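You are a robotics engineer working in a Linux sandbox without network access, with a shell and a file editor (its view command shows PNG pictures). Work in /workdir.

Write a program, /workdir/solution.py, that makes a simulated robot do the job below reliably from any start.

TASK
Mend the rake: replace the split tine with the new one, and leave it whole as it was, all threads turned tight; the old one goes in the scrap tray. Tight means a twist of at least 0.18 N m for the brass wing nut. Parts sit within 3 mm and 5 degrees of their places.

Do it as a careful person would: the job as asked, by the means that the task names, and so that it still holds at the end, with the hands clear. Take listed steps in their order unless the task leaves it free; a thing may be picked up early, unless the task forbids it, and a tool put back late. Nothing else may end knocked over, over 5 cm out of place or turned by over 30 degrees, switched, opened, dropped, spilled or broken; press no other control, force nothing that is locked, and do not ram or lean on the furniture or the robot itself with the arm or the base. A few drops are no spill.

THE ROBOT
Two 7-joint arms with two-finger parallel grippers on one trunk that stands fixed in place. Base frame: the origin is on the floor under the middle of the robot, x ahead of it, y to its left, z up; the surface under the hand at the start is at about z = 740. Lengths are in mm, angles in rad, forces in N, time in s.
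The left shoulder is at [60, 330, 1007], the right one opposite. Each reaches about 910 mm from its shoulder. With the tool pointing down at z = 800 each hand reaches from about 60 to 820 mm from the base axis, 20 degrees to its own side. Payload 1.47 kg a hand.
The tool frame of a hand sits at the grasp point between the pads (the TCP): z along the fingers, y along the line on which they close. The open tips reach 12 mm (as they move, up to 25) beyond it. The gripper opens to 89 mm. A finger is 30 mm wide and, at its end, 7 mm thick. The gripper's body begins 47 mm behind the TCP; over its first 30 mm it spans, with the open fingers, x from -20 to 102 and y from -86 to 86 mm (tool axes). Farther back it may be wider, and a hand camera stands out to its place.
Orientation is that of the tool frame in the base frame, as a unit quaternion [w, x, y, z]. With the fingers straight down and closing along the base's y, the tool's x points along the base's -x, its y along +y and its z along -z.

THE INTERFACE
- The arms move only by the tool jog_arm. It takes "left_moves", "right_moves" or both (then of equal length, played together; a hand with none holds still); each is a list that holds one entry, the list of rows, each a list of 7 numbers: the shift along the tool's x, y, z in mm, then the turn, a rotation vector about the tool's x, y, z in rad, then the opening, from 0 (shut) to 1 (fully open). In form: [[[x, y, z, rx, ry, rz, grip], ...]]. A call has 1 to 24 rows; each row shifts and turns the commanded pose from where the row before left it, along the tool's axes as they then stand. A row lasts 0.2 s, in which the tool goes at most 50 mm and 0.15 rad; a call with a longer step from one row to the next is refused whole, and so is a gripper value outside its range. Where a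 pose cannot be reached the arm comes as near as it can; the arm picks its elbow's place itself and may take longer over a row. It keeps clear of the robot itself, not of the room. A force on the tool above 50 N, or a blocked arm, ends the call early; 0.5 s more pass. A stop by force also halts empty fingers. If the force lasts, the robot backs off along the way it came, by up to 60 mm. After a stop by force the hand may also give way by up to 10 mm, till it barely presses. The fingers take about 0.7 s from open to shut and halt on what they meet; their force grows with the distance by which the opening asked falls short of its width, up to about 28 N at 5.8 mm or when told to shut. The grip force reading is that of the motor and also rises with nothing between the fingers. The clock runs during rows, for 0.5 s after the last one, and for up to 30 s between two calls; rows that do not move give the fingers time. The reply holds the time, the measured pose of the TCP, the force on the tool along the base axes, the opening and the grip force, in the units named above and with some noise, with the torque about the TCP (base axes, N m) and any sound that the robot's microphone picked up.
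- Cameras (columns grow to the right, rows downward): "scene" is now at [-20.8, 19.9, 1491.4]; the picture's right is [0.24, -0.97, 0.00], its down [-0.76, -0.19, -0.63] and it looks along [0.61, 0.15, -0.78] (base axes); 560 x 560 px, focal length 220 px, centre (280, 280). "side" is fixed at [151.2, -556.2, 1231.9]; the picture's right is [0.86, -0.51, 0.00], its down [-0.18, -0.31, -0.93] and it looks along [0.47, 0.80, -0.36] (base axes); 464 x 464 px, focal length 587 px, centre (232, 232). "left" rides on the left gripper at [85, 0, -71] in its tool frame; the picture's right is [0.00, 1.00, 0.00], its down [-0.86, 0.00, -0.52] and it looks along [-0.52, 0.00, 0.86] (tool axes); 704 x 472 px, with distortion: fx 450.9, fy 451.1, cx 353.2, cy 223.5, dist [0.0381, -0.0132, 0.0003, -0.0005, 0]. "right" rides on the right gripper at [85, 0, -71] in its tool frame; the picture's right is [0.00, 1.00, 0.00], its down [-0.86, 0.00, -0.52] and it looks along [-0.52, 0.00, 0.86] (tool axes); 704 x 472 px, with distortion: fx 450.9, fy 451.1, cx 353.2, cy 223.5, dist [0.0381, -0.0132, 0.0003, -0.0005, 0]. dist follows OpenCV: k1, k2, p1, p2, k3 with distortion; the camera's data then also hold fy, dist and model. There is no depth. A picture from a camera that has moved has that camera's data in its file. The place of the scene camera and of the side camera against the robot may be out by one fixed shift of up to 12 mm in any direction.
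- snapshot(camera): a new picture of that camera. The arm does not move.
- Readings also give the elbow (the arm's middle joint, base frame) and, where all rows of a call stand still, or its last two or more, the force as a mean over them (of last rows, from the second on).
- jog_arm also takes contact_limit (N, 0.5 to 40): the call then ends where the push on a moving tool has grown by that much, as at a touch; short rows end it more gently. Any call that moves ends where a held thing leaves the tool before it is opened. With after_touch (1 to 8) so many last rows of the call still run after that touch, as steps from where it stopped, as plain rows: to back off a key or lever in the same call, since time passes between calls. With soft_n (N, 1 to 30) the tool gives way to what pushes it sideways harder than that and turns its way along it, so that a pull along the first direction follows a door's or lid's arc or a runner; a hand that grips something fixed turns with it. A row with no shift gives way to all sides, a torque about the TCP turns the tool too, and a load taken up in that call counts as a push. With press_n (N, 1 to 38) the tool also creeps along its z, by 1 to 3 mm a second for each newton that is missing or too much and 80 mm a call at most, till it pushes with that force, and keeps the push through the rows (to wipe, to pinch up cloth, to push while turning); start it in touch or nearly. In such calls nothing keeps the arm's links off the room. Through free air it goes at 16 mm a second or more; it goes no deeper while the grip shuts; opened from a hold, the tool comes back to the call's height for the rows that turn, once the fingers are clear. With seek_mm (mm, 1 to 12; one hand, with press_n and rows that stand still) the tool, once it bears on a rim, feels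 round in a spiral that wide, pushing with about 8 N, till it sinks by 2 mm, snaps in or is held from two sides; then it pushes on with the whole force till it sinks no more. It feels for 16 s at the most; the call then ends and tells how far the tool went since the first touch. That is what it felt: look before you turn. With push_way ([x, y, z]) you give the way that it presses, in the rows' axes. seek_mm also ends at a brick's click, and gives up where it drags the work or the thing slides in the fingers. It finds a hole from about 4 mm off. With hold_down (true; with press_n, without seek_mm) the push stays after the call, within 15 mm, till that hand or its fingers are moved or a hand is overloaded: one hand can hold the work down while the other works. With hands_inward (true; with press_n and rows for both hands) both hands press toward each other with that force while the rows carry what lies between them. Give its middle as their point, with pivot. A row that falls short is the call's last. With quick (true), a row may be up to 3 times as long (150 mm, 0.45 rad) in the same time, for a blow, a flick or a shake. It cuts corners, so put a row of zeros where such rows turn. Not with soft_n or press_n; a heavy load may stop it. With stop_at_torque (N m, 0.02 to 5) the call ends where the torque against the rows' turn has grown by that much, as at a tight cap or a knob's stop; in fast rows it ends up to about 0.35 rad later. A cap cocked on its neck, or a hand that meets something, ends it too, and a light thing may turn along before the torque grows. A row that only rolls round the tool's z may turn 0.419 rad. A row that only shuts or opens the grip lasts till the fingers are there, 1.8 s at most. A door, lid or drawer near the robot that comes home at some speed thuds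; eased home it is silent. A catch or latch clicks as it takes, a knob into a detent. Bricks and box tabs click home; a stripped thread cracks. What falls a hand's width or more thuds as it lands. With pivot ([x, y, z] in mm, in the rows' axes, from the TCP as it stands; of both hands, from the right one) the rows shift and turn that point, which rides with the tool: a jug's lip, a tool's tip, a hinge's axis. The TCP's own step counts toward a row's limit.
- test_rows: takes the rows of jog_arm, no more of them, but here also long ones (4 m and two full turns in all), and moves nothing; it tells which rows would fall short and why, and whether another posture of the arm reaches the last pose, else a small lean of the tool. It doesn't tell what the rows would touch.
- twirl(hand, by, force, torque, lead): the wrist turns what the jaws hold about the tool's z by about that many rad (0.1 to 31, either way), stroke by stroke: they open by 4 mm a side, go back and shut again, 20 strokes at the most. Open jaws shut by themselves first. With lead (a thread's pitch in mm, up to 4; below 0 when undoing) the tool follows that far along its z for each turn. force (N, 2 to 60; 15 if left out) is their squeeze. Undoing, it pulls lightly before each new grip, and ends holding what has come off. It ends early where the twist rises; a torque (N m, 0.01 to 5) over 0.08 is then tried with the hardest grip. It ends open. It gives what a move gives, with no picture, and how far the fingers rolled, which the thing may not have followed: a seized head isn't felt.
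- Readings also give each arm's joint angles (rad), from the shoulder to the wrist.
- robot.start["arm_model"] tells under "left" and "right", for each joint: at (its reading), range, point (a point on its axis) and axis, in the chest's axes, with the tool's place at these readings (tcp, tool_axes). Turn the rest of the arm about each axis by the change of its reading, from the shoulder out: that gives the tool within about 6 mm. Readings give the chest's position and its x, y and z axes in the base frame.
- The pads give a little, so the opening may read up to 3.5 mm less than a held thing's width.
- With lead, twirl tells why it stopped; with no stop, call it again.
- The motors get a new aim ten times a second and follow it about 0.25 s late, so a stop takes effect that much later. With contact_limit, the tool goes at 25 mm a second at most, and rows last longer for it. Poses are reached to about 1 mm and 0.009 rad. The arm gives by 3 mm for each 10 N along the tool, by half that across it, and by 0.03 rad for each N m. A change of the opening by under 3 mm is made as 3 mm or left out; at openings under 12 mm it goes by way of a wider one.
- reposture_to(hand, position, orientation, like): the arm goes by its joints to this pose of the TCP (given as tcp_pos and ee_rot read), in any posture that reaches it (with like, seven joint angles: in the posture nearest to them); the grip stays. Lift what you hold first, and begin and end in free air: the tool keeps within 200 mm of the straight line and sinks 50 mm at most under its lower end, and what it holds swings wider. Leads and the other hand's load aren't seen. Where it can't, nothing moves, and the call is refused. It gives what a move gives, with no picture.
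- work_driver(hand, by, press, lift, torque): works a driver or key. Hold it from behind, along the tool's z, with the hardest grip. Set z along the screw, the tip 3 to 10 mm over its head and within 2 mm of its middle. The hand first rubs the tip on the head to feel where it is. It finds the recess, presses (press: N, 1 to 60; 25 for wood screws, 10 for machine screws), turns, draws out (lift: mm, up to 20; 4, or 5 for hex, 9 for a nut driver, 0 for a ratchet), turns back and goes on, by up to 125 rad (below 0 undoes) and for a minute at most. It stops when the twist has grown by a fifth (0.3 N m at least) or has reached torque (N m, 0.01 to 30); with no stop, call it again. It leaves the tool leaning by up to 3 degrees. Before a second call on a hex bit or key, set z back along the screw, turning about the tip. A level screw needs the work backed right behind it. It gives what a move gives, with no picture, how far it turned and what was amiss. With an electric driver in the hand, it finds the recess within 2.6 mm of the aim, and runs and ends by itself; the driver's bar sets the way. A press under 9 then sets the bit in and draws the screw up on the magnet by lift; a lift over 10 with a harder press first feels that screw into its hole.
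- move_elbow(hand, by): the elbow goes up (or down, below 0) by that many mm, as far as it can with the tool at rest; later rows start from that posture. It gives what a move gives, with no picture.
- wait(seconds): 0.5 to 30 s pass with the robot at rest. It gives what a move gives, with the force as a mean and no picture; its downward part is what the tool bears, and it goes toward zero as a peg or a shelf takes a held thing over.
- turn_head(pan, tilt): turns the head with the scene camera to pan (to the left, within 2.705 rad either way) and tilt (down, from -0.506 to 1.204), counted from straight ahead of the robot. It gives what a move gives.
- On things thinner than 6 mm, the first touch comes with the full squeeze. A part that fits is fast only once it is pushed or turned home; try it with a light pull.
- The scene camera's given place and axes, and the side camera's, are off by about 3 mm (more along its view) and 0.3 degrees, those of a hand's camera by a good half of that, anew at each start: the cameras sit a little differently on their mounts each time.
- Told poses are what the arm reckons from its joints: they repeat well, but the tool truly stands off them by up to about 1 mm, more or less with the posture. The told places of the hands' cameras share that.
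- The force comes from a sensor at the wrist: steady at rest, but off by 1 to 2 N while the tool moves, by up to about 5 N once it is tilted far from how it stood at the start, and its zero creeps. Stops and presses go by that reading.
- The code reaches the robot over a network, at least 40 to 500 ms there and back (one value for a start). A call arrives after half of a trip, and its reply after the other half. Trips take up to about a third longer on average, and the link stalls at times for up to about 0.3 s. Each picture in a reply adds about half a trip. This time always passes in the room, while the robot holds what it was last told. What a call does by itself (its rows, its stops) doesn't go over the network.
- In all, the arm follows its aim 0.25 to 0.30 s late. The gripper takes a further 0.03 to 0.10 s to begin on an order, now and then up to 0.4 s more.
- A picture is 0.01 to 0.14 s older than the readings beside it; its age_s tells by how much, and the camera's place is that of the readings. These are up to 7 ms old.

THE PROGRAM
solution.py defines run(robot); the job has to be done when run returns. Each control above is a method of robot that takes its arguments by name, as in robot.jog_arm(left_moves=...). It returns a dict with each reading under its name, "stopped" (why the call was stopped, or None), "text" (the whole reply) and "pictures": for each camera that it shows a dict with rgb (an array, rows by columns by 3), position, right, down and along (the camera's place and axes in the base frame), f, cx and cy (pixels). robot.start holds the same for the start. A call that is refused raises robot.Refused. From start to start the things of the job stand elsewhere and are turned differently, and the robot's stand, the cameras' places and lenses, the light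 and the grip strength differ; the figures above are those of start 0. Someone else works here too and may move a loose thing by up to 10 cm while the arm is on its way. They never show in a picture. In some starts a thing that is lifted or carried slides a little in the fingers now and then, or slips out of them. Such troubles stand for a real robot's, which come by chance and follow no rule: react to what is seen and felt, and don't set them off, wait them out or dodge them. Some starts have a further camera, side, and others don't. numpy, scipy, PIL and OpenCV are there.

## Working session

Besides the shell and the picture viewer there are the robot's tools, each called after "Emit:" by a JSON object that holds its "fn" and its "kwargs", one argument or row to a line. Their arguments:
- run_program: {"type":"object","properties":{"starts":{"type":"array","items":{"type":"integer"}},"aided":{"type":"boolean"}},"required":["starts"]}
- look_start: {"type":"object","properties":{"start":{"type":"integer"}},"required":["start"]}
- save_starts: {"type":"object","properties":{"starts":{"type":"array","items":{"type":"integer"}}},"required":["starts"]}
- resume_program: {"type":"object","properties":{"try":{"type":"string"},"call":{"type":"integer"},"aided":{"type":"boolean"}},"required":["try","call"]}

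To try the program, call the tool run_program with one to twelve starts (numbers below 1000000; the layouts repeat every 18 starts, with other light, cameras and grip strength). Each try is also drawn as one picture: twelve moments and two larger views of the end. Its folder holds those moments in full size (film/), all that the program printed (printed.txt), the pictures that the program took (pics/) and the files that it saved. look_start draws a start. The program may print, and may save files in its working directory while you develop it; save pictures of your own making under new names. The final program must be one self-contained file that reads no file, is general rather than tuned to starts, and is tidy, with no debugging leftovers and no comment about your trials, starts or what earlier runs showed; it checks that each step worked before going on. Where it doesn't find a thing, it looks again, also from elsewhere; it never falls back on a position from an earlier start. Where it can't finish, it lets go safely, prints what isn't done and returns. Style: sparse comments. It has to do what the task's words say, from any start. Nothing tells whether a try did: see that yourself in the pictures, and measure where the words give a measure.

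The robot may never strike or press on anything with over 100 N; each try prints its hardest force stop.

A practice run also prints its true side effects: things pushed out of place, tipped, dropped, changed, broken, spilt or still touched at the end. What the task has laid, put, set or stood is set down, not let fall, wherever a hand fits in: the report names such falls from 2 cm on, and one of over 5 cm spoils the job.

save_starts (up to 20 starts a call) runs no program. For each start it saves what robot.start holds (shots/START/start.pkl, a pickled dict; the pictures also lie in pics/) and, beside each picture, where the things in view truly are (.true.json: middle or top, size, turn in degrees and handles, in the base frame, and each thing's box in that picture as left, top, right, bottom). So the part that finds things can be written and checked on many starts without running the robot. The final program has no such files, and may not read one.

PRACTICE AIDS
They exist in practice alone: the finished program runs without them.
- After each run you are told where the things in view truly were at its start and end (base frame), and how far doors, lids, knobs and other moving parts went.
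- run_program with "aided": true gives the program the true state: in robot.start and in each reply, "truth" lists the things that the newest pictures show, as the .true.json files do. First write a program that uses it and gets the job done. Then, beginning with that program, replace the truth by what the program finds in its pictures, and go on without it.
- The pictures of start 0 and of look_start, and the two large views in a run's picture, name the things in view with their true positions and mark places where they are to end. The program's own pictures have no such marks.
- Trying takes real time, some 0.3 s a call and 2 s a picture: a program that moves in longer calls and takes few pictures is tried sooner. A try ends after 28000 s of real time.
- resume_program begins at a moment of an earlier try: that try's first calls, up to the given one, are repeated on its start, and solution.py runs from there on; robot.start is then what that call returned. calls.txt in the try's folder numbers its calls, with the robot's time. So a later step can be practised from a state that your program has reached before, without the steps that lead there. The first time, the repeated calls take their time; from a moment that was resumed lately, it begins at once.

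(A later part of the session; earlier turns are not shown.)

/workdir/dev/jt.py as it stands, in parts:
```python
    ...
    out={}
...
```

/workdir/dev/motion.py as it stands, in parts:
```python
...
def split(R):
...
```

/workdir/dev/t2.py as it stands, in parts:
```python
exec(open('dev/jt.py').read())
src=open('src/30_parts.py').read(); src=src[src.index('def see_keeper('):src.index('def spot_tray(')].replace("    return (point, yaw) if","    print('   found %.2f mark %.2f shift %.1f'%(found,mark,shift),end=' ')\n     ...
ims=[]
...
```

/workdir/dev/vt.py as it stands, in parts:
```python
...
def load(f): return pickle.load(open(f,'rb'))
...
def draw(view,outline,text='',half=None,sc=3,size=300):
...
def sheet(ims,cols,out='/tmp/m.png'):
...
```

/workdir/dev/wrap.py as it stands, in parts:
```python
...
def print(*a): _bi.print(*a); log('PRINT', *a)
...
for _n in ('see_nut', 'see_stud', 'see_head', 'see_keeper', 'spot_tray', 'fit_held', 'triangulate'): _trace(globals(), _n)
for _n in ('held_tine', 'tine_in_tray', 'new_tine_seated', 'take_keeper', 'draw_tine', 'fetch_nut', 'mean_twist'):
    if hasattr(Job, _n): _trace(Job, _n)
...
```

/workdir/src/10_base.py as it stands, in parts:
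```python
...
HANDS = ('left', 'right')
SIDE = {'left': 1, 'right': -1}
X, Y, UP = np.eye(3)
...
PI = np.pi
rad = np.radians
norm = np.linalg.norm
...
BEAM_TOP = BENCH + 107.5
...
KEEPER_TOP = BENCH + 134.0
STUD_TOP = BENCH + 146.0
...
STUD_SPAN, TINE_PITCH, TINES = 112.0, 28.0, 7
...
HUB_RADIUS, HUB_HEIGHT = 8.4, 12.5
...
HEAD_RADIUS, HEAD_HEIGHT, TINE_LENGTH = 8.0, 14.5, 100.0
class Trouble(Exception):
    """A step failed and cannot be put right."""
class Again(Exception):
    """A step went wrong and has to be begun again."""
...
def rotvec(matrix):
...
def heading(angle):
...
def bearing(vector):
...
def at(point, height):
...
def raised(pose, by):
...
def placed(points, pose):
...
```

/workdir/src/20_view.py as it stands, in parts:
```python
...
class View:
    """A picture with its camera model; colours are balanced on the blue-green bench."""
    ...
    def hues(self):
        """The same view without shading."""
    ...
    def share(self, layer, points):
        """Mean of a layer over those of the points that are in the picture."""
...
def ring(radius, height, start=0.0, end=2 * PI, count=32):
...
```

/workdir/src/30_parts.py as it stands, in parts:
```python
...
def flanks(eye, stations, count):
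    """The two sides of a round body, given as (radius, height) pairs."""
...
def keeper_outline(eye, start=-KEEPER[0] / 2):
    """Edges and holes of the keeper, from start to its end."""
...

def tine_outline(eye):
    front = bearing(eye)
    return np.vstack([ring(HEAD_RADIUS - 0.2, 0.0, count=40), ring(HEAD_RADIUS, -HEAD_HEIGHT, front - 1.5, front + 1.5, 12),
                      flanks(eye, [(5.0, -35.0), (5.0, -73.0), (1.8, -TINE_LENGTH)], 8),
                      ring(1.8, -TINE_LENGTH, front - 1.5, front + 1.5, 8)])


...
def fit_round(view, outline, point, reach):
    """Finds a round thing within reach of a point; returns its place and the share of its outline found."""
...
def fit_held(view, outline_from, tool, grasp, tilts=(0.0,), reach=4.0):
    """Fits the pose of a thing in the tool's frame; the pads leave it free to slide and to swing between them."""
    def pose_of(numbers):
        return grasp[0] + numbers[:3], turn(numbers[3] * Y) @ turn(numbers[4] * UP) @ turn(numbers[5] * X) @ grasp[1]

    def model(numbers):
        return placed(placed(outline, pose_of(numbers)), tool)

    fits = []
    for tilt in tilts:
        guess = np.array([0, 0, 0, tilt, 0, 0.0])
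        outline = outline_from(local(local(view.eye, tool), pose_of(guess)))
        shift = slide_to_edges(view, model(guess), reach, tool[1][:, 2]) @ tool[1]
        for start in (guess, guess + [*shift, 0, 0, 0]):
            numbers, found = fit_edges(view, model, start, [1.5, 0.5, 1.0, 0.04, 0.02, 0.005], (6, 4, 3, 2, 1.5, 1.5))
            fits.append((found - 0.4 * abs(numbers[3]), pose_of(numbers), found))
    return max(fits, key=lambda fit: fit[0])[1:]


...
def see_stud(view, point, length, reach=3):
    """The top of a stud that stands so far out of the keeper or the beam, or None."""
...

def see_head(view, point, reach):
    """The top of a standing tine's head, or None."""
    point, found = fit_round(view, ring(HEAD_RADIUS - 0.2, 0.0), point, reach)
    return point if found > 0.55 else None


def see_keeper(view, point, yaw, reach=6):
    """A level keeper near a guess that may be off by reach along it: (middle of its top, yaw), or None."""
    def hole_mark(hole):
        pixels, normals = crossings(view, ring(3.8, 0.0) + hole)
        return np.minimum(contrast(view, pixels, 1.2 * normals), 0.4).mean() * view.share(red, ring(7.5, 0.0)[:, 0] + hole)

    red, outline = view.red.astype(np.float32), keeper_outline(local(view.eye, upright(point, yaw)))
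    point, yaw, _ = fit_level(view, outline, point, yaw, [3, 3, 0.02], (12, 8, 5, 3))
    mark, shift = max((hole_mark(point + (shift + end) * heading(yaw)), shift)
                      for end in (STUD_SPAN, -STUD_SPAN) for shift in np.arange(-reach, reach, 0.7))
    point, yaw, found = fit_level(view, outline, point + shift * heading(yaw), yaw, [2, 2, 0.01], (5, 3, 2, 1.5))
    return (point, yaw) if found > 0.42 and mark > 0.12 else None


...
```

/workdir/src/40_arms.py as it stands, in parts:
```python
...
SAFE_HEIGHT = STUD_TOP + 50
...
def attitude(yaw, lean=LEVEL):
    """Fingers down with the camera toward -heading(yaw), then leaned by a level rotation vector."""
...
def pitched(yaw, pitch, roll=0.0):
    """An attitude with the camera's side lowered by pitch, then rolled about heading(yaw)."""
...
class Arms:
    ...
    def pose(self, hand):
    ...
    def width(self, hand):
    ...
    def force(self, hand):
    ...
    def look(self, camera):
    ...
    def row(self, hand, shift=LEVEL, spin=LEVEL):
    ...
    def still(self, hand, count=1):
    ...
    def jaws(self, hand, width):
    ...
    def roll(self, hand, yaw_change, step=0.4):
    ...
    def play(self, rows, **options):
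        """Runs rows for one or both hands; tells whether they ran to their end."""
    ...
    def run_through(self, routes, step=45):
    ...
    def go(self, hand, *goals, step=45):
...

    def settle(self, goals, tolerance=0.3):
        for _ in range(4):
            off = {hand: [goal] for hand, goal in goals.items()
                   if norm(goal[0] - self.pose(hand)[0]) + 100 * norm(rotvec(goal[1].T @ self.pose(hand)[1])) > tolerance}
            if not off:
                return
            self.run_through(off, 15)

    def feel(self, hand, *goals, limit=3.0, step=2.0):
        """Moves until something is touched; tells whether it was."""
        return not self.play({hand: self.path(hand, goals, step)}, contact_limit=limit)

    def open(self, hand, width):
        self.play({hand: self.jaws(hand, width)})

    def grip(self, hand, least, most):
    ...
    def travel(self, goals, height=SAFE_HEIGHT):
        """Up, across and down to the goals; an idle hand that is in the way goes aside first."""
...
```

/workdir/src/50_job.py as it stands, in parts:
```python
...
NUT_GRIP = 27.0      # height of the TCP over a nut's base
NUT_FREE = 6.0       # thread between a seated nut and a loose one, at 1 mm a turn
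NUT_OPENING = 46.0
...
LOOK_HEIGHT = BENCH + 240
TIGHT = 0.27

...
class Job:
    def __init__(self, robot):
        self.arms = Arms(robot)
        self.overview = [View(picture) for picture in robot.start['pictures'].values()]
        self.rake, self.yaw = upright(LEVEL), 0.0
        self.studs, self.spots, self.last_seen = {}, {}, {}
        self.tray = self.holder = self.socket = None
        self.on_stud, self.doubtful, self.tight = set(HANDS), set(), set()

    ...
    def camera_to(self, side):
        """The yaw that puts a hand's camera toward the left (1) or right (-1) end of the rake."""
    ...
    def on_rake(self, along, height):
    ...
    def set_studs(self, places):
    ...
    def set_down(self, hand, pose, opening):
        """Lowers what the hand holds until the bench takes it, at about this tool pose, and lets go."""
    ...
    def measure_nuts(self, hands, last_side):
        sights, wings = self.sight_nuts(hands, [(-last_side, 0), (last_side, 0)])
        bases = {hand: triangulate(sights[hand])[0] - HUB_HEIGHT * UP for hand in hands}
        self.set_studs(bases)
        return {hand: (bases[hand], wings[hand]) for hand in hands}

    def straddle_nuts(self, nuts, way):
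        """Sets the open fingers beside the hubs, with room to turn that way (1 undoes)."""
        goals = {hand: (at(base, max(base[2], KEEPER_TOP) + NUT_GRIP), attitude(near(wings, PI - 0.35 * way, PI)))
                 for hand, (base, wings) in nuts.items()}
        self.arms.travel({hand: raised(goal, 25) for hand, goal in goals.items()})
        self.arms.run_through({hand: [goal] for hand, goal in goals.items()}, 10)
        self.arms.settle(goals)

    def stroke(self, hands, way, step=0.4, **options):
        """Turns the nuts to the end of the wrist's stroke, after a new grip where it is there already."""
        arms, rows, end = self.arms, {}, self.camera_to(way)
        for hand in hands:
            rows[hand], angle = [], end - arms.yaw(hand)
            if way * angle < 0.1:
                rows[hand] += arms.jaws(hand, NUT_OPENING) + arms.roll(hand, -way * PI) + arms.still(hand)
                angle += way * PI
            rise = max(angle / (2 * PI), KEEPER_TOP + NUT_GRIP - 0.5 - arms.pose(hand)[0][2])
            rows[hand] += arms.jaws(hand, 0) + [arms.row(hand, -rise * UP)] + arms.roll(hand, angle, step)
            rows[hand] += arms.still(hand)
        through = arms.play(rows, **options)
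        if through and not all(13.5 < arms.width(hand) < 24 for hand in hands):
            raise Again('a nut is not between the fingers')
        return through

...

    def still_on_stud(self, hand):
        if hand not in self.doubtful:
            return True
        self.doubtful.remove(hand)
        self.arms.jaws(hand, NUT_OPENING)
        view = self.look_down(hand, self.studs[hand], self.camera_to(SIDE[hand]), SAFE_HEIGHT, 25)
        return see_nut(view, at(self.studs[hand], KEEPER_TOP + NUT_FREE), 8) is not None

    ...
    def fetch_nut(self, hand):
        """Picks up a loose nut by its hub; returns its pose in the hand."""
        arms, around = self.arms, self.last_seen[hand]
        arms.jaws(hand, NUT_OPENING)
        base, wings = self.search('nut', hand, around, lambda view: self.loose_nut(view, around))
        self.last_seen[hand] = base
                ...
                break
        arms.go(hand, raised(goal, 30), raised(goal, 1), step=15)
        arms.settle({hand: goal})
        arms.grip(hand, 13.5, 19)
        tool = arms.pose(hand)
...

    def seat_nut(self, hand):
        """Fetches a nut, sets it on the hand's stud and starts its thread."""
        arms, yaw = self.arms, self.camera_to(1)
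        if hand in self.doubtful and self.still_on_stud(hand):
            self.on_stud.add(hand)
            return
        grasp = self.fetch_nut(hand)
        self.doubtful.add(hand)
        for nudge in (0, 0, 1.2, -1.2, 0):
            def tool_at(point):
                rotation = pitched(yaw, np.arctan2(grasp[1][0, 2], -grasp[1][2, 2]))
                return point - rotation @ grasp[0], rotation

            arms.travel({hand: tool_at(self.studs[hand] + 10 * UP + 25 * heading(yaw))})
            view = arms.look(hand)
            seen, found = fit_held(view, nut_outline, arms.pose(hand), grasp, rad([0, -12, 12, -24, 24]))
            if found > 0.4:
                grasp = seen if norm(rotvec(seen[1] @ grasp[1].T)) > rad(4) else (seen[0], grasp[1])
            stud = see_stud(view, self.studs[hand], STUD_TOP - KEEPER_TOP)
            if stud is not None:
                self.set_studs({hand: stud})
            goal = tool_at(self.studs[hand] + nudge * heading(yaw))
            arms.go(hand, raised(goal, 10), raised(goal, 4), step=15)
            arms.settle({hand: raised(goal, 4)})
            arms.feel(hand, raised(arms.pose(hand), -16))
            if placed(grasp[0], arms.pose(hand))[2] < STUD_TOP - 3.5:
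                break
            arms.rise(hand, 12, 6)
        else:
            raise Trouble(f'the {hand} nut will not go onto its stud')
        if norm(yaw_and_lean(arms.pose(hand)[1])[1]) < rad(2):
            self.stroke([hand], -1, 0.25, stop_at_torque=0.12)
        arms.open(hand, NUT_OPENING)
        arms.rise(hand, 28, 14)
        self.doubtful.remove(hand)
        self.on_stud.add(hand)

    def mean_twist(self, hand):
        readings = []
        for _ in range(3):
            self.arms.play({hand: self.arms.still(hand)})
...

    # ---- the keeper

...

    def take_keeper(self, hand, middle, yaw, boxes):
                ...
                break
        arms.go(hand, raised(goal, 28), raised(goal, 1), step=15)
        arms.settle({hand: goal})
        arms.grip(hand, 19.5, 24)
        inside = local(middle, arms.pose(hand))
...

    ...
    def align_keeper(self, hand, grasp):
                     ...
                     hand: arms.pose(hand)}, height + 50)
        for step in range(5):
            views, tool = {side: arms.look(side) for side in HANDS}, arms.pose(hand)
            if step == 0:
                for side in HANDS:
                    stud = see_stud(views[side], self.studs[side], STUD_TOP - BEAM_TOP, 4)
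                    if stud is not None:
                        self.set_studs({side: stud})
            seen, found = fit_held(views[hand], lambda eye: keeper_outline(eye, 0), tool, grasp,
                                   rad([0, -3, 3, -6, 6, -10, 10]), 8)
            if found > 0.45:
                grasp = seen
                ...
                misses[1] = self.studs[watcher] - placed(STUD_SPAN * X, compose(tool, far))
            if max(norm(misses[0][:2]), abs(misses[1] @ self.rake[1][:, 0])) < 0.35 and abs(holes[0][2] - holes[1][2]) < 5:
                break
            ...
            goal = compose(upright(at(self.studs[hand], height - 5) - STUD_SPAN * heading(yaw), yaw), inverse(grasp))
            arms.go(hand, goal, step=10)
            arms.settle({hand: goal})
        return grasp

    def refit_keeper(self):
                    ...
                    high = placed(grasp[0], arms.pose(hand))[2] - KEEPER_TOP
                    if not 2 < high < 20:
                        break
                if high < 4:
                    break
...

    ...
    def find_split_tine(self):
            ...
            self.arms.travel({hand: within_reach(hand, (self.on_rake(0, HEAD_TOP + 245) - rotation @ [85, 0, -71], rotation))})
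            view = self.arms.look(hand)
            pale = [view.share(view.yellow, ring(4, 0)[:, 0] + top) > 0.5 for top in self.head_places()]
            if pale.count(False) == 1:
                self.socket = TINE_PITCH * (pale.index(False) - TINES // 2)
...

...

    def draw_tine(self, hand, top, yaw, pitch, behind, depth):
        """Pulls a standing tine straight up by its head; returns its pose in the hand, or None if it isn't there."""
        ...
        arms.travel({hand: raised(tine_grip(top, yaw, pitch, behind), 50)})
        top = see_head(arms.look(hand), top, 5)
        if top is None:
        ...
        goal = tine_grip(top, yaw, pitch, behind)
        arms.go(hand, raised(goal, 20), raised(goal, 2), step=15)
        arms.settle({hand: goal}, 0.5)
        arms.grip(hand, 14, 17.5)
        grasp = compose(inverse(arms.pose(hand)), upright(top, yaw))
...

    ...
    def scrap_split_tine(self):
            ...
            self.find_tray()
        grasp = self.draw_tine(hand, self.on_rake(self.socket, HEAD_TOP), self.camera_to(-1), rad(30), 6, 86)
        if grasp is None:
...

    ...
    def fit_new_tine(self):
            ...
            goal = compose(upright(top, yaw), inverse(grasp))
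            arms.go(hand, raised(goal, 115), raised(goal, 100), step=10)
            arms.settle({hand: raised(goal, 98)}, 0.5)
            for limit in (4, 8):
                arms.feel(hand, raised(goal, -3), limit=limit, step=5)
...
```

```bash
cd /workdir && f(){ sed 's/  */ /g; s/\[ /[/g; s/, / /g; s/; the commanded.*//; s/_main\.//; s/ x=\[[^]]*\]//; s/the force on the tool changed by as much as was asked/touch/' | cut -c1-130; }
for s in 200 213; do echo "== $s"; awk '/^STEP remove_nuts/,/^STEP remove_keeper/' runs/008_start$s/log.txt | grep -vE "settle|snap|STEP|sight|see_nut|straddle" | awk '/stroke/{n++; if(n>2&&n<25)next} {print}' | grep -vE "set_down.(travel|go|open)" | f; done | head -60; for s in 200 206 210 213; do grep -E "lay_in_tray.feel" -A1 runs/008_start$s/log.txt | f; done
```

```text
== 200
 triangulate -> ([669.76 40.73 886.33] [0. 0. 0.])
 triangulate -> ([669.8 -182.02 886.48] [0. 0. 0.])
26 remove_nuts.stroke t=35.9 l p=[670.1 41.8 900.8] y=270.4 l=[-0.2 -0. ] F=[0.0 2.2 -0.1] T=0.03 w=15.7
26 remove_nuts.stroke t=35.9 r p=[669.4 -182.5 901.6] y=270.5 l=[0.1 0.1] F=[0.3 -2.7 0.4] T=-0.03 w=16.7
38 remove_nuts.stroke t=107.4 l p=[669.8 41.3 906.8] y=269.8 l=[-0.2 -0.1] F=[-0.1 2.4 -0.1] T=0.0 w=15.7
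38 remove_nuts.stroke t=107.4 r p=[669.8 -182.4 907.3] y=269.8 l=[0.2 0.2] F=[0.1 -2.5 0.0] T=0.01 w=16.7
39 remove_nuts.stroke t=113.4 l p=[669.4 41.0 907.7] y=270.0 l=[-0.2 0.2] F=[-0.2 0.6 0.0] T=0.0 w=15.7
39 remove_nuts.stroke t=113.4 r p=[669.6 -181.6 907.8] y=270.1 l=[0.1 0.2] F=[-0.3 -0.1 0.3] T=0.0 w=16.7
40 remove_nuts.open t=114.6 l p=[669.4 41.0 907.8] y=269.8 l=[-0.2 0.1] F=[-0.2 0.0 0.1] T=0.0 w=46.1
41 remove_nuts.open t=115.8 r p=[669.7 -181.7 907.8] y=270.0 l=[0.1 0.2] F=[-0.1 0.1 0.1] T=0.0 w=45.5
42 remove_nuts t=117.0 l p=[669.4 41.0 907.8] y=269.8 l=[-0.2 0.1] F=[-0.3 0.2 0.0] T=0.0 w=46.1
43 remove_nuts.grip t=118.4 l p=[669.4 41.0 907.8] y=269.8 l=[-0.2 0.1] F=[-0.2 0.0 0.0] T=0.0 w=15.7
44 remove_nuts.go t=120.0 l p=[669.7 40.9 911.9] y=269.8 l=[-0.2 0.1] F=[-0.3 0.0 -0.3] T=0.0 w=15.7
45 remove_nuts t=121.2 l p=[669.7 40.9 911.9] y=269.8 l=[-0.2 0.1] F=[-0.2 0.1 -0.4] T=0.0 w=15.7
46 remove_nuts.rise.go t=123.0 l p=[669.7 40.9 923.4] y=269.8 l=[-0.2 0.1] F=[-0.1 0.0 -0.2] T=0.0 w=15.7
49 remove_nuts.set_down.feel t=129.8 l p=[520.3 144.1 767.7] y=270.0 l=[0.4 0.1] F=[-0.3 0.3 0.2] T=0.0 w=15.7
 >> stopped in row 9 (left hand): touch
51 set_down.rise.go t=132.7 l p=[520.4 144.8 807.7] y=270.0 l=[0.4 0.1] F=[-0.2 0.1 -0.2] T=0.0 w=46.1
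52 remove_nuts t=133.9 r p=[669.8 -181.8 908.0] y=270.0 l=[0.1 0.2] F=[-0.2 0.1 0.2] T=0.0 w=45.5
53 remove_nuts.grip t=135.5 r p=[669.8 -181.8 908.0] y=270.0 l=[0.1 0.2] F=[-0.4 0.0 0.1] T=0.01 w=16.7
54 remove_nuts.go t=137.1 r p=[669.8 -181.8 912.1] y=270.0 l=[0.1 0.2] F=[-0.3 -0.1 0.0] T=0.01 w=16.7
55 remove_nuts t=138.3 r p=[669.7 -181.8 912.0] y=270.0 l=[0.1 0.2] F=[-0.2 -0.1 0.0] T=0.01 w=16.7
56 remove_nuts.rise.go t=140.1 r p=[670.1 -182.6 924.1] y=270.0 l=[0.1 0.2] F=[-0.3 -0.1 -0.2] T=0.0 w=16.7
59 remove_nuts.set_down.feel t=146.9 r p=[520.3 -285.5 768.4] y=270.0 l=[0.1 -0.2] F=[-0.1 0.0 0.2] T=0.01 w=16.7
 >> stopped in row 9 (right hand): touch
61 set_down.rise.go t=149.7 r p=[520.4 -285.4 808.6] y=270.0 l=[0.1 -0.2] F=[-0.2 0.1 0.1] T=0.0 w=45.5
== 213
 triangulate -> ([570.02 141.62 886.84] [0. 0. 0.])
 triangulate -> ([570.08 -82.84 886.58] [0. 0. 0.])
25 remove_nuts.stroke t=37.2 l p=[569.9 142.2 901.0] y=270.1 l=[0.3 0.2] F=[-0.7 0.0 0.0] T=0.03 w=15.6
25 remove_nuts.stroke t=37.2 r p=[570.6 -82.7 901.4] y=270.0 l=[0.3 0.2] F=[0.0 0.2 0.0] T=0.03 w=16.8
37 remove_nuts.stroke t=109.5 l p=[570.0 142.0 907.2] y=269.8 l=[0.4 -0.1] F=[-0.2 -0.1 -0.2] T=0.0 w=15.6
37 remove_nuts.stroke t=109.5 r p=[570.4 -83.0 907.3] y=270.0 l=[0.5 0.2] F=[0.3 0.0 0.4] T=0.01 w=16.8
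38 remove_nuts.open t=110.6 l p=[570.0 142.0 907.2] y=269.8 l=[0.4 -0.1] F=[-0.3 0.0 -0.3] T=0.0 w=46.0
39 remove_nuts.open t=111.7 r p=[570.4 -83.1 907.3] y=269.9 l=[0.4 0.2] F=[0.3 0.2 0.2] T=0.0 w=45.6
40 remove_nuts t=113.0 l p=[569.9 142.0 907.1] y=269.8 l=[0.4 -0.1] F=[-0.3 0.0 -0.3] T=0.0 w=46.0
41 remove_nuts.grip t=114.5 l p=[569.9 142.0 907.2] y=269.8 l=[0.4 -0.1] F=[-0.3 -0.1 -0.2] T=0.0 w=15.6
42 remove_nuts.go t=116.2 l p=[569.9 141.9 911.4] y=269.8 l=[0.4 -0.1] F=[-0.3 -0.1 -0.3] T=0.0 w=15.6
43 remove_nuts t=117.4 l p=[569.9 141.9 911.3] y=269.8 l=[0.4 -0.1] F=[-0.2 -0.2 -0.3] T=0.0 w=15.6
44 remove_nuts.rise.go t=119.3 l p=[569.3 142.1 923.0] y=269.8 l=[0.4 -0.1] F=[-0.4 0.0 -0.5] T=-0.01 w=15.6
47 remove_nuts.set_down.feel t=126.4 l p=[399.2 245.0 767.3] y=269.8 l=[0.1 -0.2] F=[-0.5 0.0 0.5] T=-0.01 w=15.6
 >> stopped in row 9 (left hand): touch
49 set_down.rise.go t=129.4 l p=[399.8 244.5 807.1] y=269.8 l=[0.1 -0.4] F=[-0.2 0.0 -0.3] T=-0.01 w=46.0
50 remove_nuts t=130.7 r p=[570.4 -82.8 907.4] y=269.9 l=[0.4 0.2] F=[0.4 0.2 -0.1] T=0.0 w=45.6
51 remove_nuts.grip t=132.1 r p=[570.4 -82.7 907.4] y=269.9 l=[0.4 0.2] F=[0.2 -0.1 0.1] T=0.01 w=16.8
52 remove_nuts.go t=133.8 r p=[570.0 -82.8 911.5] y=269.9 l=[0.4 0.2] F=[0.3 0.0 0.2] T=0.0 w=16.8
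53 remove_nuts t=135.1 r p=[570.0 -82.9 911.5] y=269.9 l=[0.4 0.2] F=[0.4 -0.1 -0.1] T=0.0 w=16.8
54 remove_nuts.rise.go t=137.0 r p=[570.2 -82.6 923.2] y=269.9 l=[0.4 0.2] F=[0.5 0.4 -0.2] T=0.0 w=16.8
57 remove_nuts.set_down.feel t=143.9 r p=[420.5 -185.6 768.1] y=270.4 l=[0.1 -0.1] F=[0.4 -0.2 0.1] T=0.01 w=16.4
 >> stopped in row 9 (right hand): touch
59 set_down.rise.go t=146.7 r p=[420.4 -185.6 808.5] y=270.4 l=[0.1 -0.1] F=[0.3 0.0 0.1] T=0.01 w=46.4
97 scrap_split_tine.lay_in_tray.feel t=222.6 l p=[781.2 223.9 777.8] y=252.5 l=[-2.8 -7.9] F=[0.3 -0.9 1.9] T=0.07 w=15.7
98 scrap_split_tine.lay_in_tray.open t=223.6 l p=[781.1 223.8 776.8] y=252.5 l=[-2.3 -7.8] F=[-0.2 -0.1 0.0] T=0.01 w=25.6
97 scrap_split_tine.lay_in_tray.feel t=240.0 l p=[480.0 311.7 778.2] y=300.0 l=[-0.2 -0. ] F=[0.9 0.5 1.4] T=0.06 w=15.6
98 scrap_split_tine.lay_in_tray.open t=241.2 l p=[479.8 311.5 777.0] y=300.0 l=[-0.2 -0. ] F=[0.4 0.4 0.1] T=0.0 w=25.6
95 scrap_split_tine.lay_in_tray.feel t=233.2 l p=[619.6 163.8 777.5] y=114.2 l=[0.1 0.1] F=[0.7 0.2 0.6] T=-0.03 w=16.0
96 scrap_split_tine.lay_in_tray.open t=234.4 l p=[619.6 163.8 777.4] y=114.2 l=[0.1 0.1] F=[0.2 0.2 -0.6] T=0.0 w=25.5
94 scrap_split_tine.lay_in_tray.feel t=217.0 l p=[498.9 379.4 776.6] y=242.3 l=[-0.2 0.3] F=[0.0 -0.3 0.5] T=-0.02 w=15.6
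95 scrap_split_tine.lay_in_tray.open t=218.1 l p=[499.3 379.6 776.6] y=242.3 l=[-0.1 0.1] F=[0.3 -0.1 -0.1] T=-0.01 w=25.7
```

```bash
cd /workdir && cat > dev/t5.py <<'E'
exec(open('dev/jt.py').read())
def head_outline(eye):
    back=bearing(eye)+PI
    return np.vstack([ring(HEAD_RADIUS,-0.6,back-1.6,back+1.6,20),flanks(eye,[(HEAD_RADIUS,-1.0),(HEAD_RADIUS,1-HEAD_HEIGHT)],4),ring(HEAD_RADIUS-0.4,0,back+2.0,back+2*PI-2.0,8)])
ims=[]
for s,(x,y) in {200:(670,-70),206:(620,-20),210:(570,-120),213:(570,30)}.items():
    for f in sorted(glob.glob(f'runs/008_start{s}/*.pkl')):
        n=f.split('/')[-1]
        if 'scrap_split_tine-draw' in n: p=(x,y-28,862)
        elif 'fit_new_tine-draw' in n: p=(x,y-250,848)
        elif 'new_tine_seated' in n: p=(x,y-28,862)
        elif 'main-fit_new_tine' in n: p=(x,y,862)
        else: continue
        d=load(f); v=View(d['pic'],d['err']); p=np.array(p,float); out=[]
        for vv,o in ((v,ring(7.8,0)),(v,head_outline(v.eye-p)),(v.hues(),head_outline(v.eye-p))):
            q,found=fit_round(vv,o,p+[1.5,-1.5,0],4); out.append('%s %.2f'%((q-p)[:2].round(1),found))
        q,found=fit_round(v,head_outline(v.eye-p),p+[1.5,-1.5,0],4)
        pts=ring(5,0)[:,0]+q
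        print(s,n[4:34].ljust(30),' | '.join(out),'yellow %.2f light %.2f'%(v.share(v.yellow,pts),v.share(v.light,pts)))
        ims.append(draw(v,head_outline(v.eye-p)+q,'%d %.2f'%(s,found),size=200))
sheet(ims,7)
E
python3 dev/t5.py
```

```text
200 scrap_split_tine-draw_tine_lef [-0.5 -1.7] 0.94 | [-0.5 -1.8] 0.94 | [-0.4 -1.9] 0.78 yellow 0.00 light 0.59
200 fit_new_tine-draw_tine_right.p [-0.1 -0.3] 0.69 | [-0.2 -0.1] 0.83 | [-0.8 -0.7] 0.56 yellow 1.00 light 1.17
200 _main-fit_new_tine_right.pkl   [-0.4  0. ] 0.88 | [-0.3  0.2] 0.89 | [-0.3  0.2] 0.81 yellow 1.00 light 1.25
200 fit_new_tine-new_tine_seated_r [-0.4 -1.2] 0.62 | [-0.5 -1.2] 0.64 | [-0.5 -1.3] 0.64 yellow 1.00 light 1.30
206 scrap_split_tine-draw_tine_lef [0.8 0.1] 0.78 | [ 0.6 -0.2] 0.86 | [ 0.8 -0.6] 0.83 yellow 0.00 light 0.61
206 fit_new_tine-draw_tine_right.p [0.1 0.4] 0.66 | [-0.3  0.5] 0.69 | [ 0.2 -0. ] 0.44 yellow 1.00 light 1.11
206 _main-fit_new_tine_right.pkl   [-0.6  0.6] 0.72 | [-0.8  1. ] 0.81 | [-0.5  0.1] 0.64 yellow 1.00 light 1.10
206 fit_new_tine-new_tine_seated_r [-0.1  0.1] 0.94 | [0.1 0.4] 0.67 | [-0.1 -0.4] 0.64 yellow 1.00 light 1.15
210 scrap_split_tine-draw_tine_lef [-0.5 -0.2] 0.72 | [-0.6 -1. ] 0.81 | [-0.5 -1. ] 0.78 yellow 0.00 light 0.58
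210 fit_new_tine-draw_tine_right.p [-0.8 -0.4] 0.72 | [-0.9 -0.5] 0.81 | [-0.5 -0.9] 0.61 yellow 1.00 light 1.15
210 _main-fit_new_tine_right.pkl   [-0.6 -1. ] 0.84 | [-0.8 -0.9] 0.94 | [-0.7 -1. ] 0.78 yellow 1.00 light 1.18
210 fit_new_tine-new_tine_seated_r [-0.4 -1.6] 0.75 | [-0.7 -1.5] 0.72 | [-0.4 -1.9] 0.53 yellow 1.00 light 1.24
213 scrap_split_tine-draw_tine_lef [0.3 0.9] 0.59 | [0.4 0.6] 0.64 | [0.4 0. ] 0.69 yellow 0.00 light 0.62
213 fit_new_tine-draw_tine_right.p [-0.2 -1.3] 0.50 | [-0.5 -1.3] 0.69 | [-0.1 -1.5] 0.69 yellow 1.00 light 1.08
```

View /tmp/m.png

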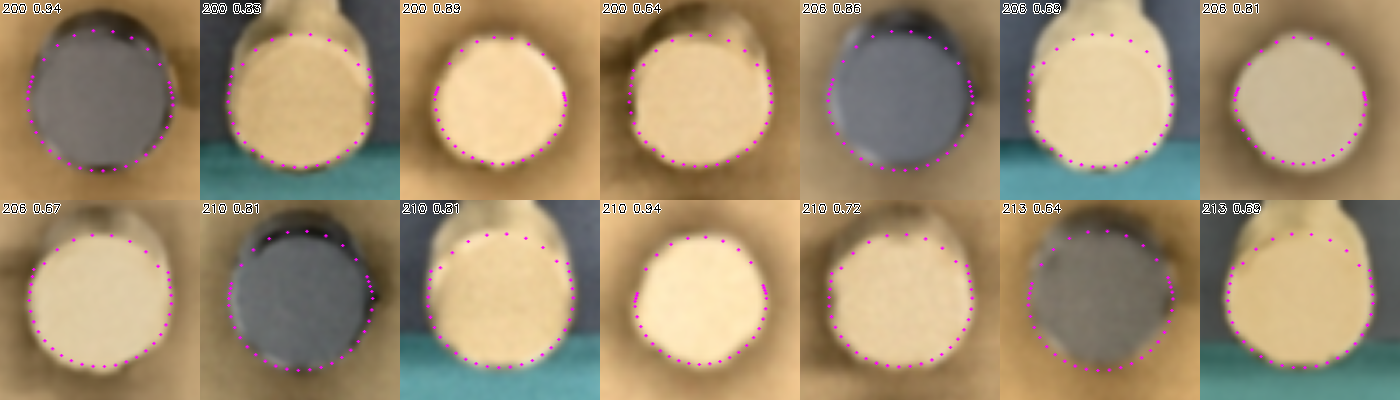

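```bash
cd /workdir && python3 - <<'E'
import re
def sub(s,a,b,new):
    i=s.index(a); j=s.index(b,i); return s[:i]+new+s[j:]
def rep(s,a,b):
    assert s.count(a)==1,(a,s.count(a)); return s.replace(a,b)
s=open('src/30_parts.py').read()
s=rep(s,'def tine_outline(eye):','''def head_outline(eye):
    back = bearing(eye) + PI
    return np.vstack([ring(HEAD_RADIUS, -0.6, back - 1.6, back + 1.6, 20),
                      ring(HEAD_RADIUS - 0.4, 0.0, back + 2.0, back + 2 * PI - 2.0, 8),
                      flanks(eye, [(HEAD_RADIUS, -1.0), (HEAD_RADIUS, 1 - HEAD_HEIGHT)], 4)])


def tine_outline(eye):''')
s=sub(s,'def see_head(','def see_keeper(','''def see_head(view, point, reach, pale=True):
    """The top of a standing tine's head, or None; sound tines are pale, the split one is grey."""
    point, found = fit_round(view, head_outline(view.eye - point), point, reach)
    colour = view.yellow & (view.light > 0.7) if pale else ~view.yellow & ~view.bench
    return point if found > 0.42 and view.share(colour, ring(5, 0.0)[:, 0] + point) > 0.8 else None


''')
s=rep(s,'[1.5, 0.5, 1.0, 0.04, 0.02, 0.005]','[1.5, 0.5, 0.7, 0.04, 0.02, 0.005]')
open('src/30_parts.py','w').write(s)

s=open('src/40_arms.py').read()
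s=sub(s,'    def settle(','    def feel(','')
s=rep(s,'''    def open(self, hand, width):''','''    def reach_for(self, hand, goal, last=25):
        """Takes the open hand down around a thing, the last of the way by feel."""
        self.go(hand, raised(goal, last))
        if self.feel(hand, goal, limit=6, step=5) and self.pose(hand)[0][2] > goal[0][2] + 3:
            raise Again(f'the {hand} hand met something on its way down')

    def weigh(self, hand):
        self.play({hand: self.still(hand, 3)})
        return -self.force(hand)[2]

    def open(self, hand, width):''')
open('src/40_arms.py','w').write(s)

s=open('src/50_job.py').read()
s=rep(s,'TIGHT = 0.27','TIGHT = 0.30')
s=rep(s,'''        self.arms.run_through({hand: [goal] for hand, goal in goals.items()}, 10)
        self.arms.settle(goals)
''','''        self.arms.run_through({hand: [goal] for hand, goal in goals.items()}, 10)
''')
s=sub(s,'    def stroke(','    def still_on_stud(','''    def regrip(self, hand, way):
        arms = self.arms
        return arms.jaws(hand, NUT_OPENING) + arms.roll(hand, -way * PI) + arms.still(hand)

    def stroke(self, hands, way, **options):
        """Turns the nuts to the end of the wrist's stroke, after a new grip where it is there already."""
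        arms, rows, end = self.arms, {}, self.camera_to(way)
        for hand in hands:
            rows[hand], angle = [], end - arms.yaw(hand)
            if way * angle < 0.1:
                rows[hand] += self.regrip(hand, way)
                angle += way * PI
            self.thread[hand] += angle / (2 * PI)
            rise = KEEPER_TOP + self.thread[hand] + NUT_GRIP - arms.pose(hand)[0][2]
            rows[hand] += arms.jaws(hand, 0) + [arms.row(hand, -rise * UP)] + arms.roll(hand, angle) + arms.still(hand)
        through = arms.play(rows, **options)
        if through and not all(13.5 < arms.width(hand) < 24 for hand in hands):
            raise Again('a nut is not between the fingers')
        return through

    def remove_nuts(self):
        arms = self.arms
        self.on_stud = {hand for hand in self.on_stud if self.still_on_stud(hand)}
        hands = sorted(self.on_stud)
        if not hands:
            return
        self.straddle_nuts(self.measure_nuts(hands, -1), 1)
        self.stroke(hands, 1)
        while turning := [hand for hand in hands if self.thread[hand] < NUT_FREE + 0.45]:
            if not self.stroke(turning, 1):
                raise Again('a nut would not turn')
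        arms.play({hand: arms.jaws(hand, NUT_OPENING) for hand in hands})
        for hand in hands:
            self.lift_off(hand)
            self.set_down(hand, (self.spots[hand] + NUT_GRIP * UP, attitude(self.camera_to(1))), NUT_OPENING)
            self.on_stud.remove(hand)
            self.doubtful.remove(hand)

    def lift_off(self, hand):
        """A nut that still holds takes the light rake along, which shows as its weight."""
        arms = self.arms
        unloaded, lowest = arms.weigh(hand), arms.pose(hand)
        arms.grip(hand, 13.5, 24)
        self.doubtful.add(hand)
        for height in (4, 12):
            arms.go(hand, raised(lowest, height), step=3)
            if arms.weigh(hand) > unloaded + 1.2:
                arms.feel(hand, lowest, limit=8)
                arms.open(hand, NUT_OPENING)
                raise Again(f'the {hand} nut still holds')

''')
s=rep(s,'''        self.set_studs(bases)
''','''        self.set_studs(bases)
        self.thread.update({hand: max(base[2] - KEEPER_TOP, 0) for hand, base in bases.items()})
''')
s=rep(s,'self.studs, self.spots, self.last_seen = {}, {}, {}','self.studs, self.thread, self.spots, self.last_seen = {}, {}, {}, {}')
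s=rep(s,'''        arms.go(hand, raised(goal, 30), raised(goal, 1), step=15)
        arms.settle({hand: goal})
''','''        arms.reach_for(hand, goal)
''')
s=sub(s,'    def seat_nut(','    # ---- the keeper','''    def seat_nut(self, hand):
        """Fetches a nut and sets it on the hand's stud."""
        arms, yaw = self.arms, self.camera_to(1)
        grasp = self.fetch_nut(hand)
        self.doubtful.add(hand)

        def tool_at(point):
            rotation = pitched(yaw, np.arctan2(grasp[1][0, 2], -grasp[1][2, 2]))
            return point - rotation @ grasp[0], rotation

        for _ in range(4):
            arms.travel({hand: tool_at(self.studs[hand] + 10 * UP + 25 * heading(yaw))})
            view = arms.look(hand)
            seen, found = fit_held(view, nut_outline, arms.pose(hand), grasp, rad([0, -12, 12, -24, 24]))
            if found > 0.4:
                rotation = seen[1] if norm(rotvec(seen[1] @ grasp[1].T)) > rad(4) else grasp[1]
                grasp = placed(HUB_HEIGHT * UP, seen) - HUB_HEIGHT * rotation[:, 2], rotation
            stud = see_stud(view, self.studs[hand], STUD_TOP - KEEPER_TOP)
            goal = tool_at(self.studs[hand] if stud is None else (stud + self.studs[hand]) / 2)
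            arms.go(hand, raised(goal, 10), raised(goal, 4), step=15)
            if arms.feel(hand, raised(goal, -12)) and self.sink_nut(hand, grasp):
                break
            arms.rise(hand, 16, 6)
        else:
            raise Trouble(f'the {hand} nut will not go onto its stud')
        arms.open(hand, NUT_OPENING)
        arms.rise(hand, 28, 14)
        self.doubtful.remove(hand)
        self.on_stud.add(hand)

    def sink_nut(self, hand, grasp):
        """Feels a nut that rests on the stud's tip down to the thread."""
        arms = self.arms
        if placed(grasp[0], arms.pose(hand))[2] < KEEPER_TOP + NUT_FREE + 1.2:
            return True
        arms.play({hand: arms.still(hand, 2)}, press_n=5, seek_mm=4, push_way=(-arms.pose(hand)[1][2]).tolist())
        return 'sank' in arms.state['text'] or placed(grasp[0], arms.pose(hand))[2] < KEEPER_TOP + NUT_FREE + 2

    def mean_twist(self, hand):
        readings = []
        for _ in range(3):
            self.arms.play({hand: self.arms.still(hand)})
            readings.append(self.arms.twist(hand))
        return np.mean(readings)

    def tighten(self, hand):
        """Turns a nut on in short steps and reads the twist at rest after each."""
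        arms = self.arms
        arms.play({hand: arms.jaws(hand, 0)})
        while self.thread[hand] > -2:
            twist, rows = arms.twist(hand), []
            if twist > TIGHT and (twist := self.mean_twist(hand)) > TIGHT:
                arms.open(hand, NUT_OPENING)
                arms.go(hand, (at(self.studs[hand], SAFE_HEIGHT), arms.pose(hand)[1]),
                        (at(self.studs[hand], SAFE_HEIGHT), attitude(self.camera_to(SIDE[hand]))))
                print(f'The {hand} nut is tight at {twist:.2f} N m.')
                return
            if arms.yaw(hand) < self.camera_to(-1) + 0.1 - 0.5 * (twist > 0.06):
                rows = self.regrip(hand, -1) + arms.jaws(hand, 0)
            angle = rad(25 if twist < 0.06 else np.clip(70 * (TIGHT + 0.04 - twist), 3, 14))
            self.thread[hand] -= angle / (2 * PI)
            sink = arms.pose(hand)[0][2] - KEEPER_TOP - NUT_GRIP - max(self.thread[hand], 0)
            arms.play({hand: rows + [arms.row(hand, sink * UP)] * int(sink > 0.7) + arms.roll(hand, -angle, 0.23)
                       + arms.still(hand)})
            if not 13.5 < arms.width(hand) < 28:
                break
        raise Again(f'the {hand} nut does not draw tight')

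    def screw_nuts(self):
        self.on_stud = {hand for hand in self.on_stud | self.doubtful & set(HANDS) if self.still_on_stud(hand)}
        for hand in sorted(set(HANDS) - self.on_stud):
            self.seat_nut(hand)
        hands = sorted(set(HANDS) - self.tight)
        if hands:
            self.doubtful.update(hands)
            self.straddle_nuts(self.measure_nuts(hands, 1), -1)
            while turning := [hand for hand in hands if self.thread[hand] > 0.95]:
                if not self.stroke(turning, -1, stop_at_torque=0.15):
                    break
        for hand in hands:
            self.tighten(hand)
            self.tight.add(hand)
            self.doubtful.remove(hand)
        self.measure_nuts(HANDS, 1)
        if max(self.thread.values()) > 2.5:
            raise Trouble('a nut is tight but does not sit on the keeper')

''')
s=rep(s,'''        arms.go(hand, raised(goal, 28), raised(goal, 1), step=15)
        arms.settle({hand: goal})
''','''        arms.reach_for(hand, goal)
''')
s=rep(s,'''            if step == 0:
                for side in HANDS:
                    stud = see_stud(views[side], self.studs[side], STUD_TOP - BEAM_TOP, 4)
                    if stud is not None:
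                        self.set_studs({side: stud})
            seen, found = fit_held(views[hand], lambda eye: keeper_outline(eye, 0), tool, grasp,
                                   rad([0, -3, 3, -6, 6, -10, 10]), 8)
''','''            if step == 0:
                studs = {side: see_stud(views[side], self.studs[side], STUD_TOP - BEAM_TOP, 4) for side in HANDS}
                self.set_studs({side: stud for side, stud in studs.items() if stud is not None})
                self.set_studs({side: self.on_rake(STUD_SPAN * SIDE[side], STUD_TOP) for side in HANDS})
            seen, found = fit_held(views[hand], lambda eye: keeper_outline(eye, 0), tool, gripped,
                                   rad([0, -3, 3, -6, 6, -10, 10]), 8)
''')
s=rep(s,'''        for step in range(5):
            views''','''        gripped = grasp
        for step in range(4):
            views''')
s=rep(s,"@ self.rake[1][:, 0])) < 0.35 and","@ self.rake[1][:, 0])) < 0.6 and")
s=rep(s,'''            arms.go(hand, goal, step=10)
            arms.settle({hand: goal})
''','''            arms.go(hand, goal, step=10)
''')
s=rep(s,'''                    if not 2 < high < 20:
                        break
                if high < 4:''','''                    if not 3 < high < 20:
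                        break
                if high < 6:''')
s=rep(s,"def draw_tine(self, hand, top, yaw, pitch, behind, depth):","def draw_tine(self, hand, top, yaw, pitch, behind, depth, pale=True):")
s=rep(s,"top = see_head(arms.look(hand), top, 5)","top = see_head(arms.look(hand), top, 5, pale)")
s=rep(s,'''        arms.go(hand, raised(goal, 20), raised(goal, 2), step=15)
        arms.settle({hand: goal}, 0.5)
''','''        arms.reach_for(hand, goal, 20)
''')
s=rep(s,"rad(30), 6, 86)","rad(30), 6, 86, pale=False)")
s=rep(s,'''            arms.go(hand, raised(goal, 115), raised(goal, 100), step=10)
            arms.settle({hand: raised(goal, 98)}, 0.5)
''','''            arms.go(hand, raised(goal, 115), raised(goal, 98), step=10)
''')
s=rep(s,'''        view = self.arms.look(hand)
        return see_head(view, top, 2.5) is not None and view.share(view.yellow & (view.light > 0.8), ring(3, 0)[:, 0] + top) > 0.8
''','''        return see_head(self.arms.look(hand), top, 2.5) is not None
''')
open('src/50_job.py','w').write(s)
E
grep -n settle src/*; python3 --version; sed -i "s/'fetch_nut', 'mean_twist'/'fetch_nut', 'mean_twist', 'sink_nut'/" dev/wrap.py
cat > dev/e2.py <<'E'
_init2 = Job.__init__
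def _with_thread(job, robot):
    _init2(job, robot); job.thread = {}
Job.__init__ = _with_thread
E
python3 dev/resume.py 008_start200 remove_keeper remove_keeper,find_split_tine,scrap_split_tine,fit_new_tine,refit_keeper dev/e2.py
```

```text
Python 3.13.15
1443 solution.py
resume at call 61
```

Emit:
{"fn": "resume_program", "kwargs": {
  "try": "008_start200",
  "call": 61,
  "aided": true
}}

```text
start 200: the program ran to its end; ended at 373 s after 106 calls; force stops 0; side effects: none; picture: runs/010_start200/film.png
truly, at the start (base frame, mm): tine middle [670.0, 14.0, 812.0], turned -90.0 degrees; tine middle [670.0, -14.0, 812.0], turned -90.0 degrees; tine middle [670.0, -42.0, 812.0], turned -90.0 degrees; tine middle [670.0, -70.0, 812.0], turned -90.0 degrees; tine middle [670.0, -320.0, 798.0], turned -90.0 degrees; tine middle [670.0, -126.0, 812.0], turned -90.0 degrees; tine middle [670.0, -154.0, 812.0], turned -90.0 degrees; keeper strip middle [670.0, -70.0, 868.0], turned -90.0 degrees; brass wing nut middle [670.0, 42.0, 884.0], turned -90.0 degrees; brass wing nut middle [670.0, -182.0, 884.0], turned -90.0 degrees; split tine middle [670.0, -98.0, 812.0], turned -90.0 degrees; rake scrap top [771.0, 180.0, 744.0], turned -107.0 degrees; olive rake middle [784.0, -70.0, 853.0], turned -90.0 degrees
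truly, at the end (base frame, mm): tine middle [671.0, 14.0, 812.0], turned -90.0 degrees; tine middle [671.0, -14.0, 812.0], turned -91.0 degrees; tine middle [670.0, -42.0, 812.0], turned -91.0 degrees; tine middle [670.0, -70.0, 812.0], turned -90.0 degrees; tine middle [670.0, -320.0, 798.0], turned -90.0 degrees; tine middle [669.0, -126.0, 812.0], turned -90.0 degrees; tine middle [669.0, -154.0, 812.0], turned -90.0 degrees; keeper strip middle [670.0, -70.0, 868.0], turned -90.0 degrees; brass wing nut middle [671.0, 42.0, 884.0], turned 31.0 degrees; brass wing nut middle [669.0, -182.0, 884.0], turned 75.0 degrees; split tine middle [670.0, -98.0, 812.0], turned -90.0 degrees; rake scrap top [771.0, 180.0, 744.0], turned -107.0 degrees
The left nut is tight at 0.30 N m.
The right nut is tight at 0.90 N m.
The rake is mended.
time 372.9 calls 167
```

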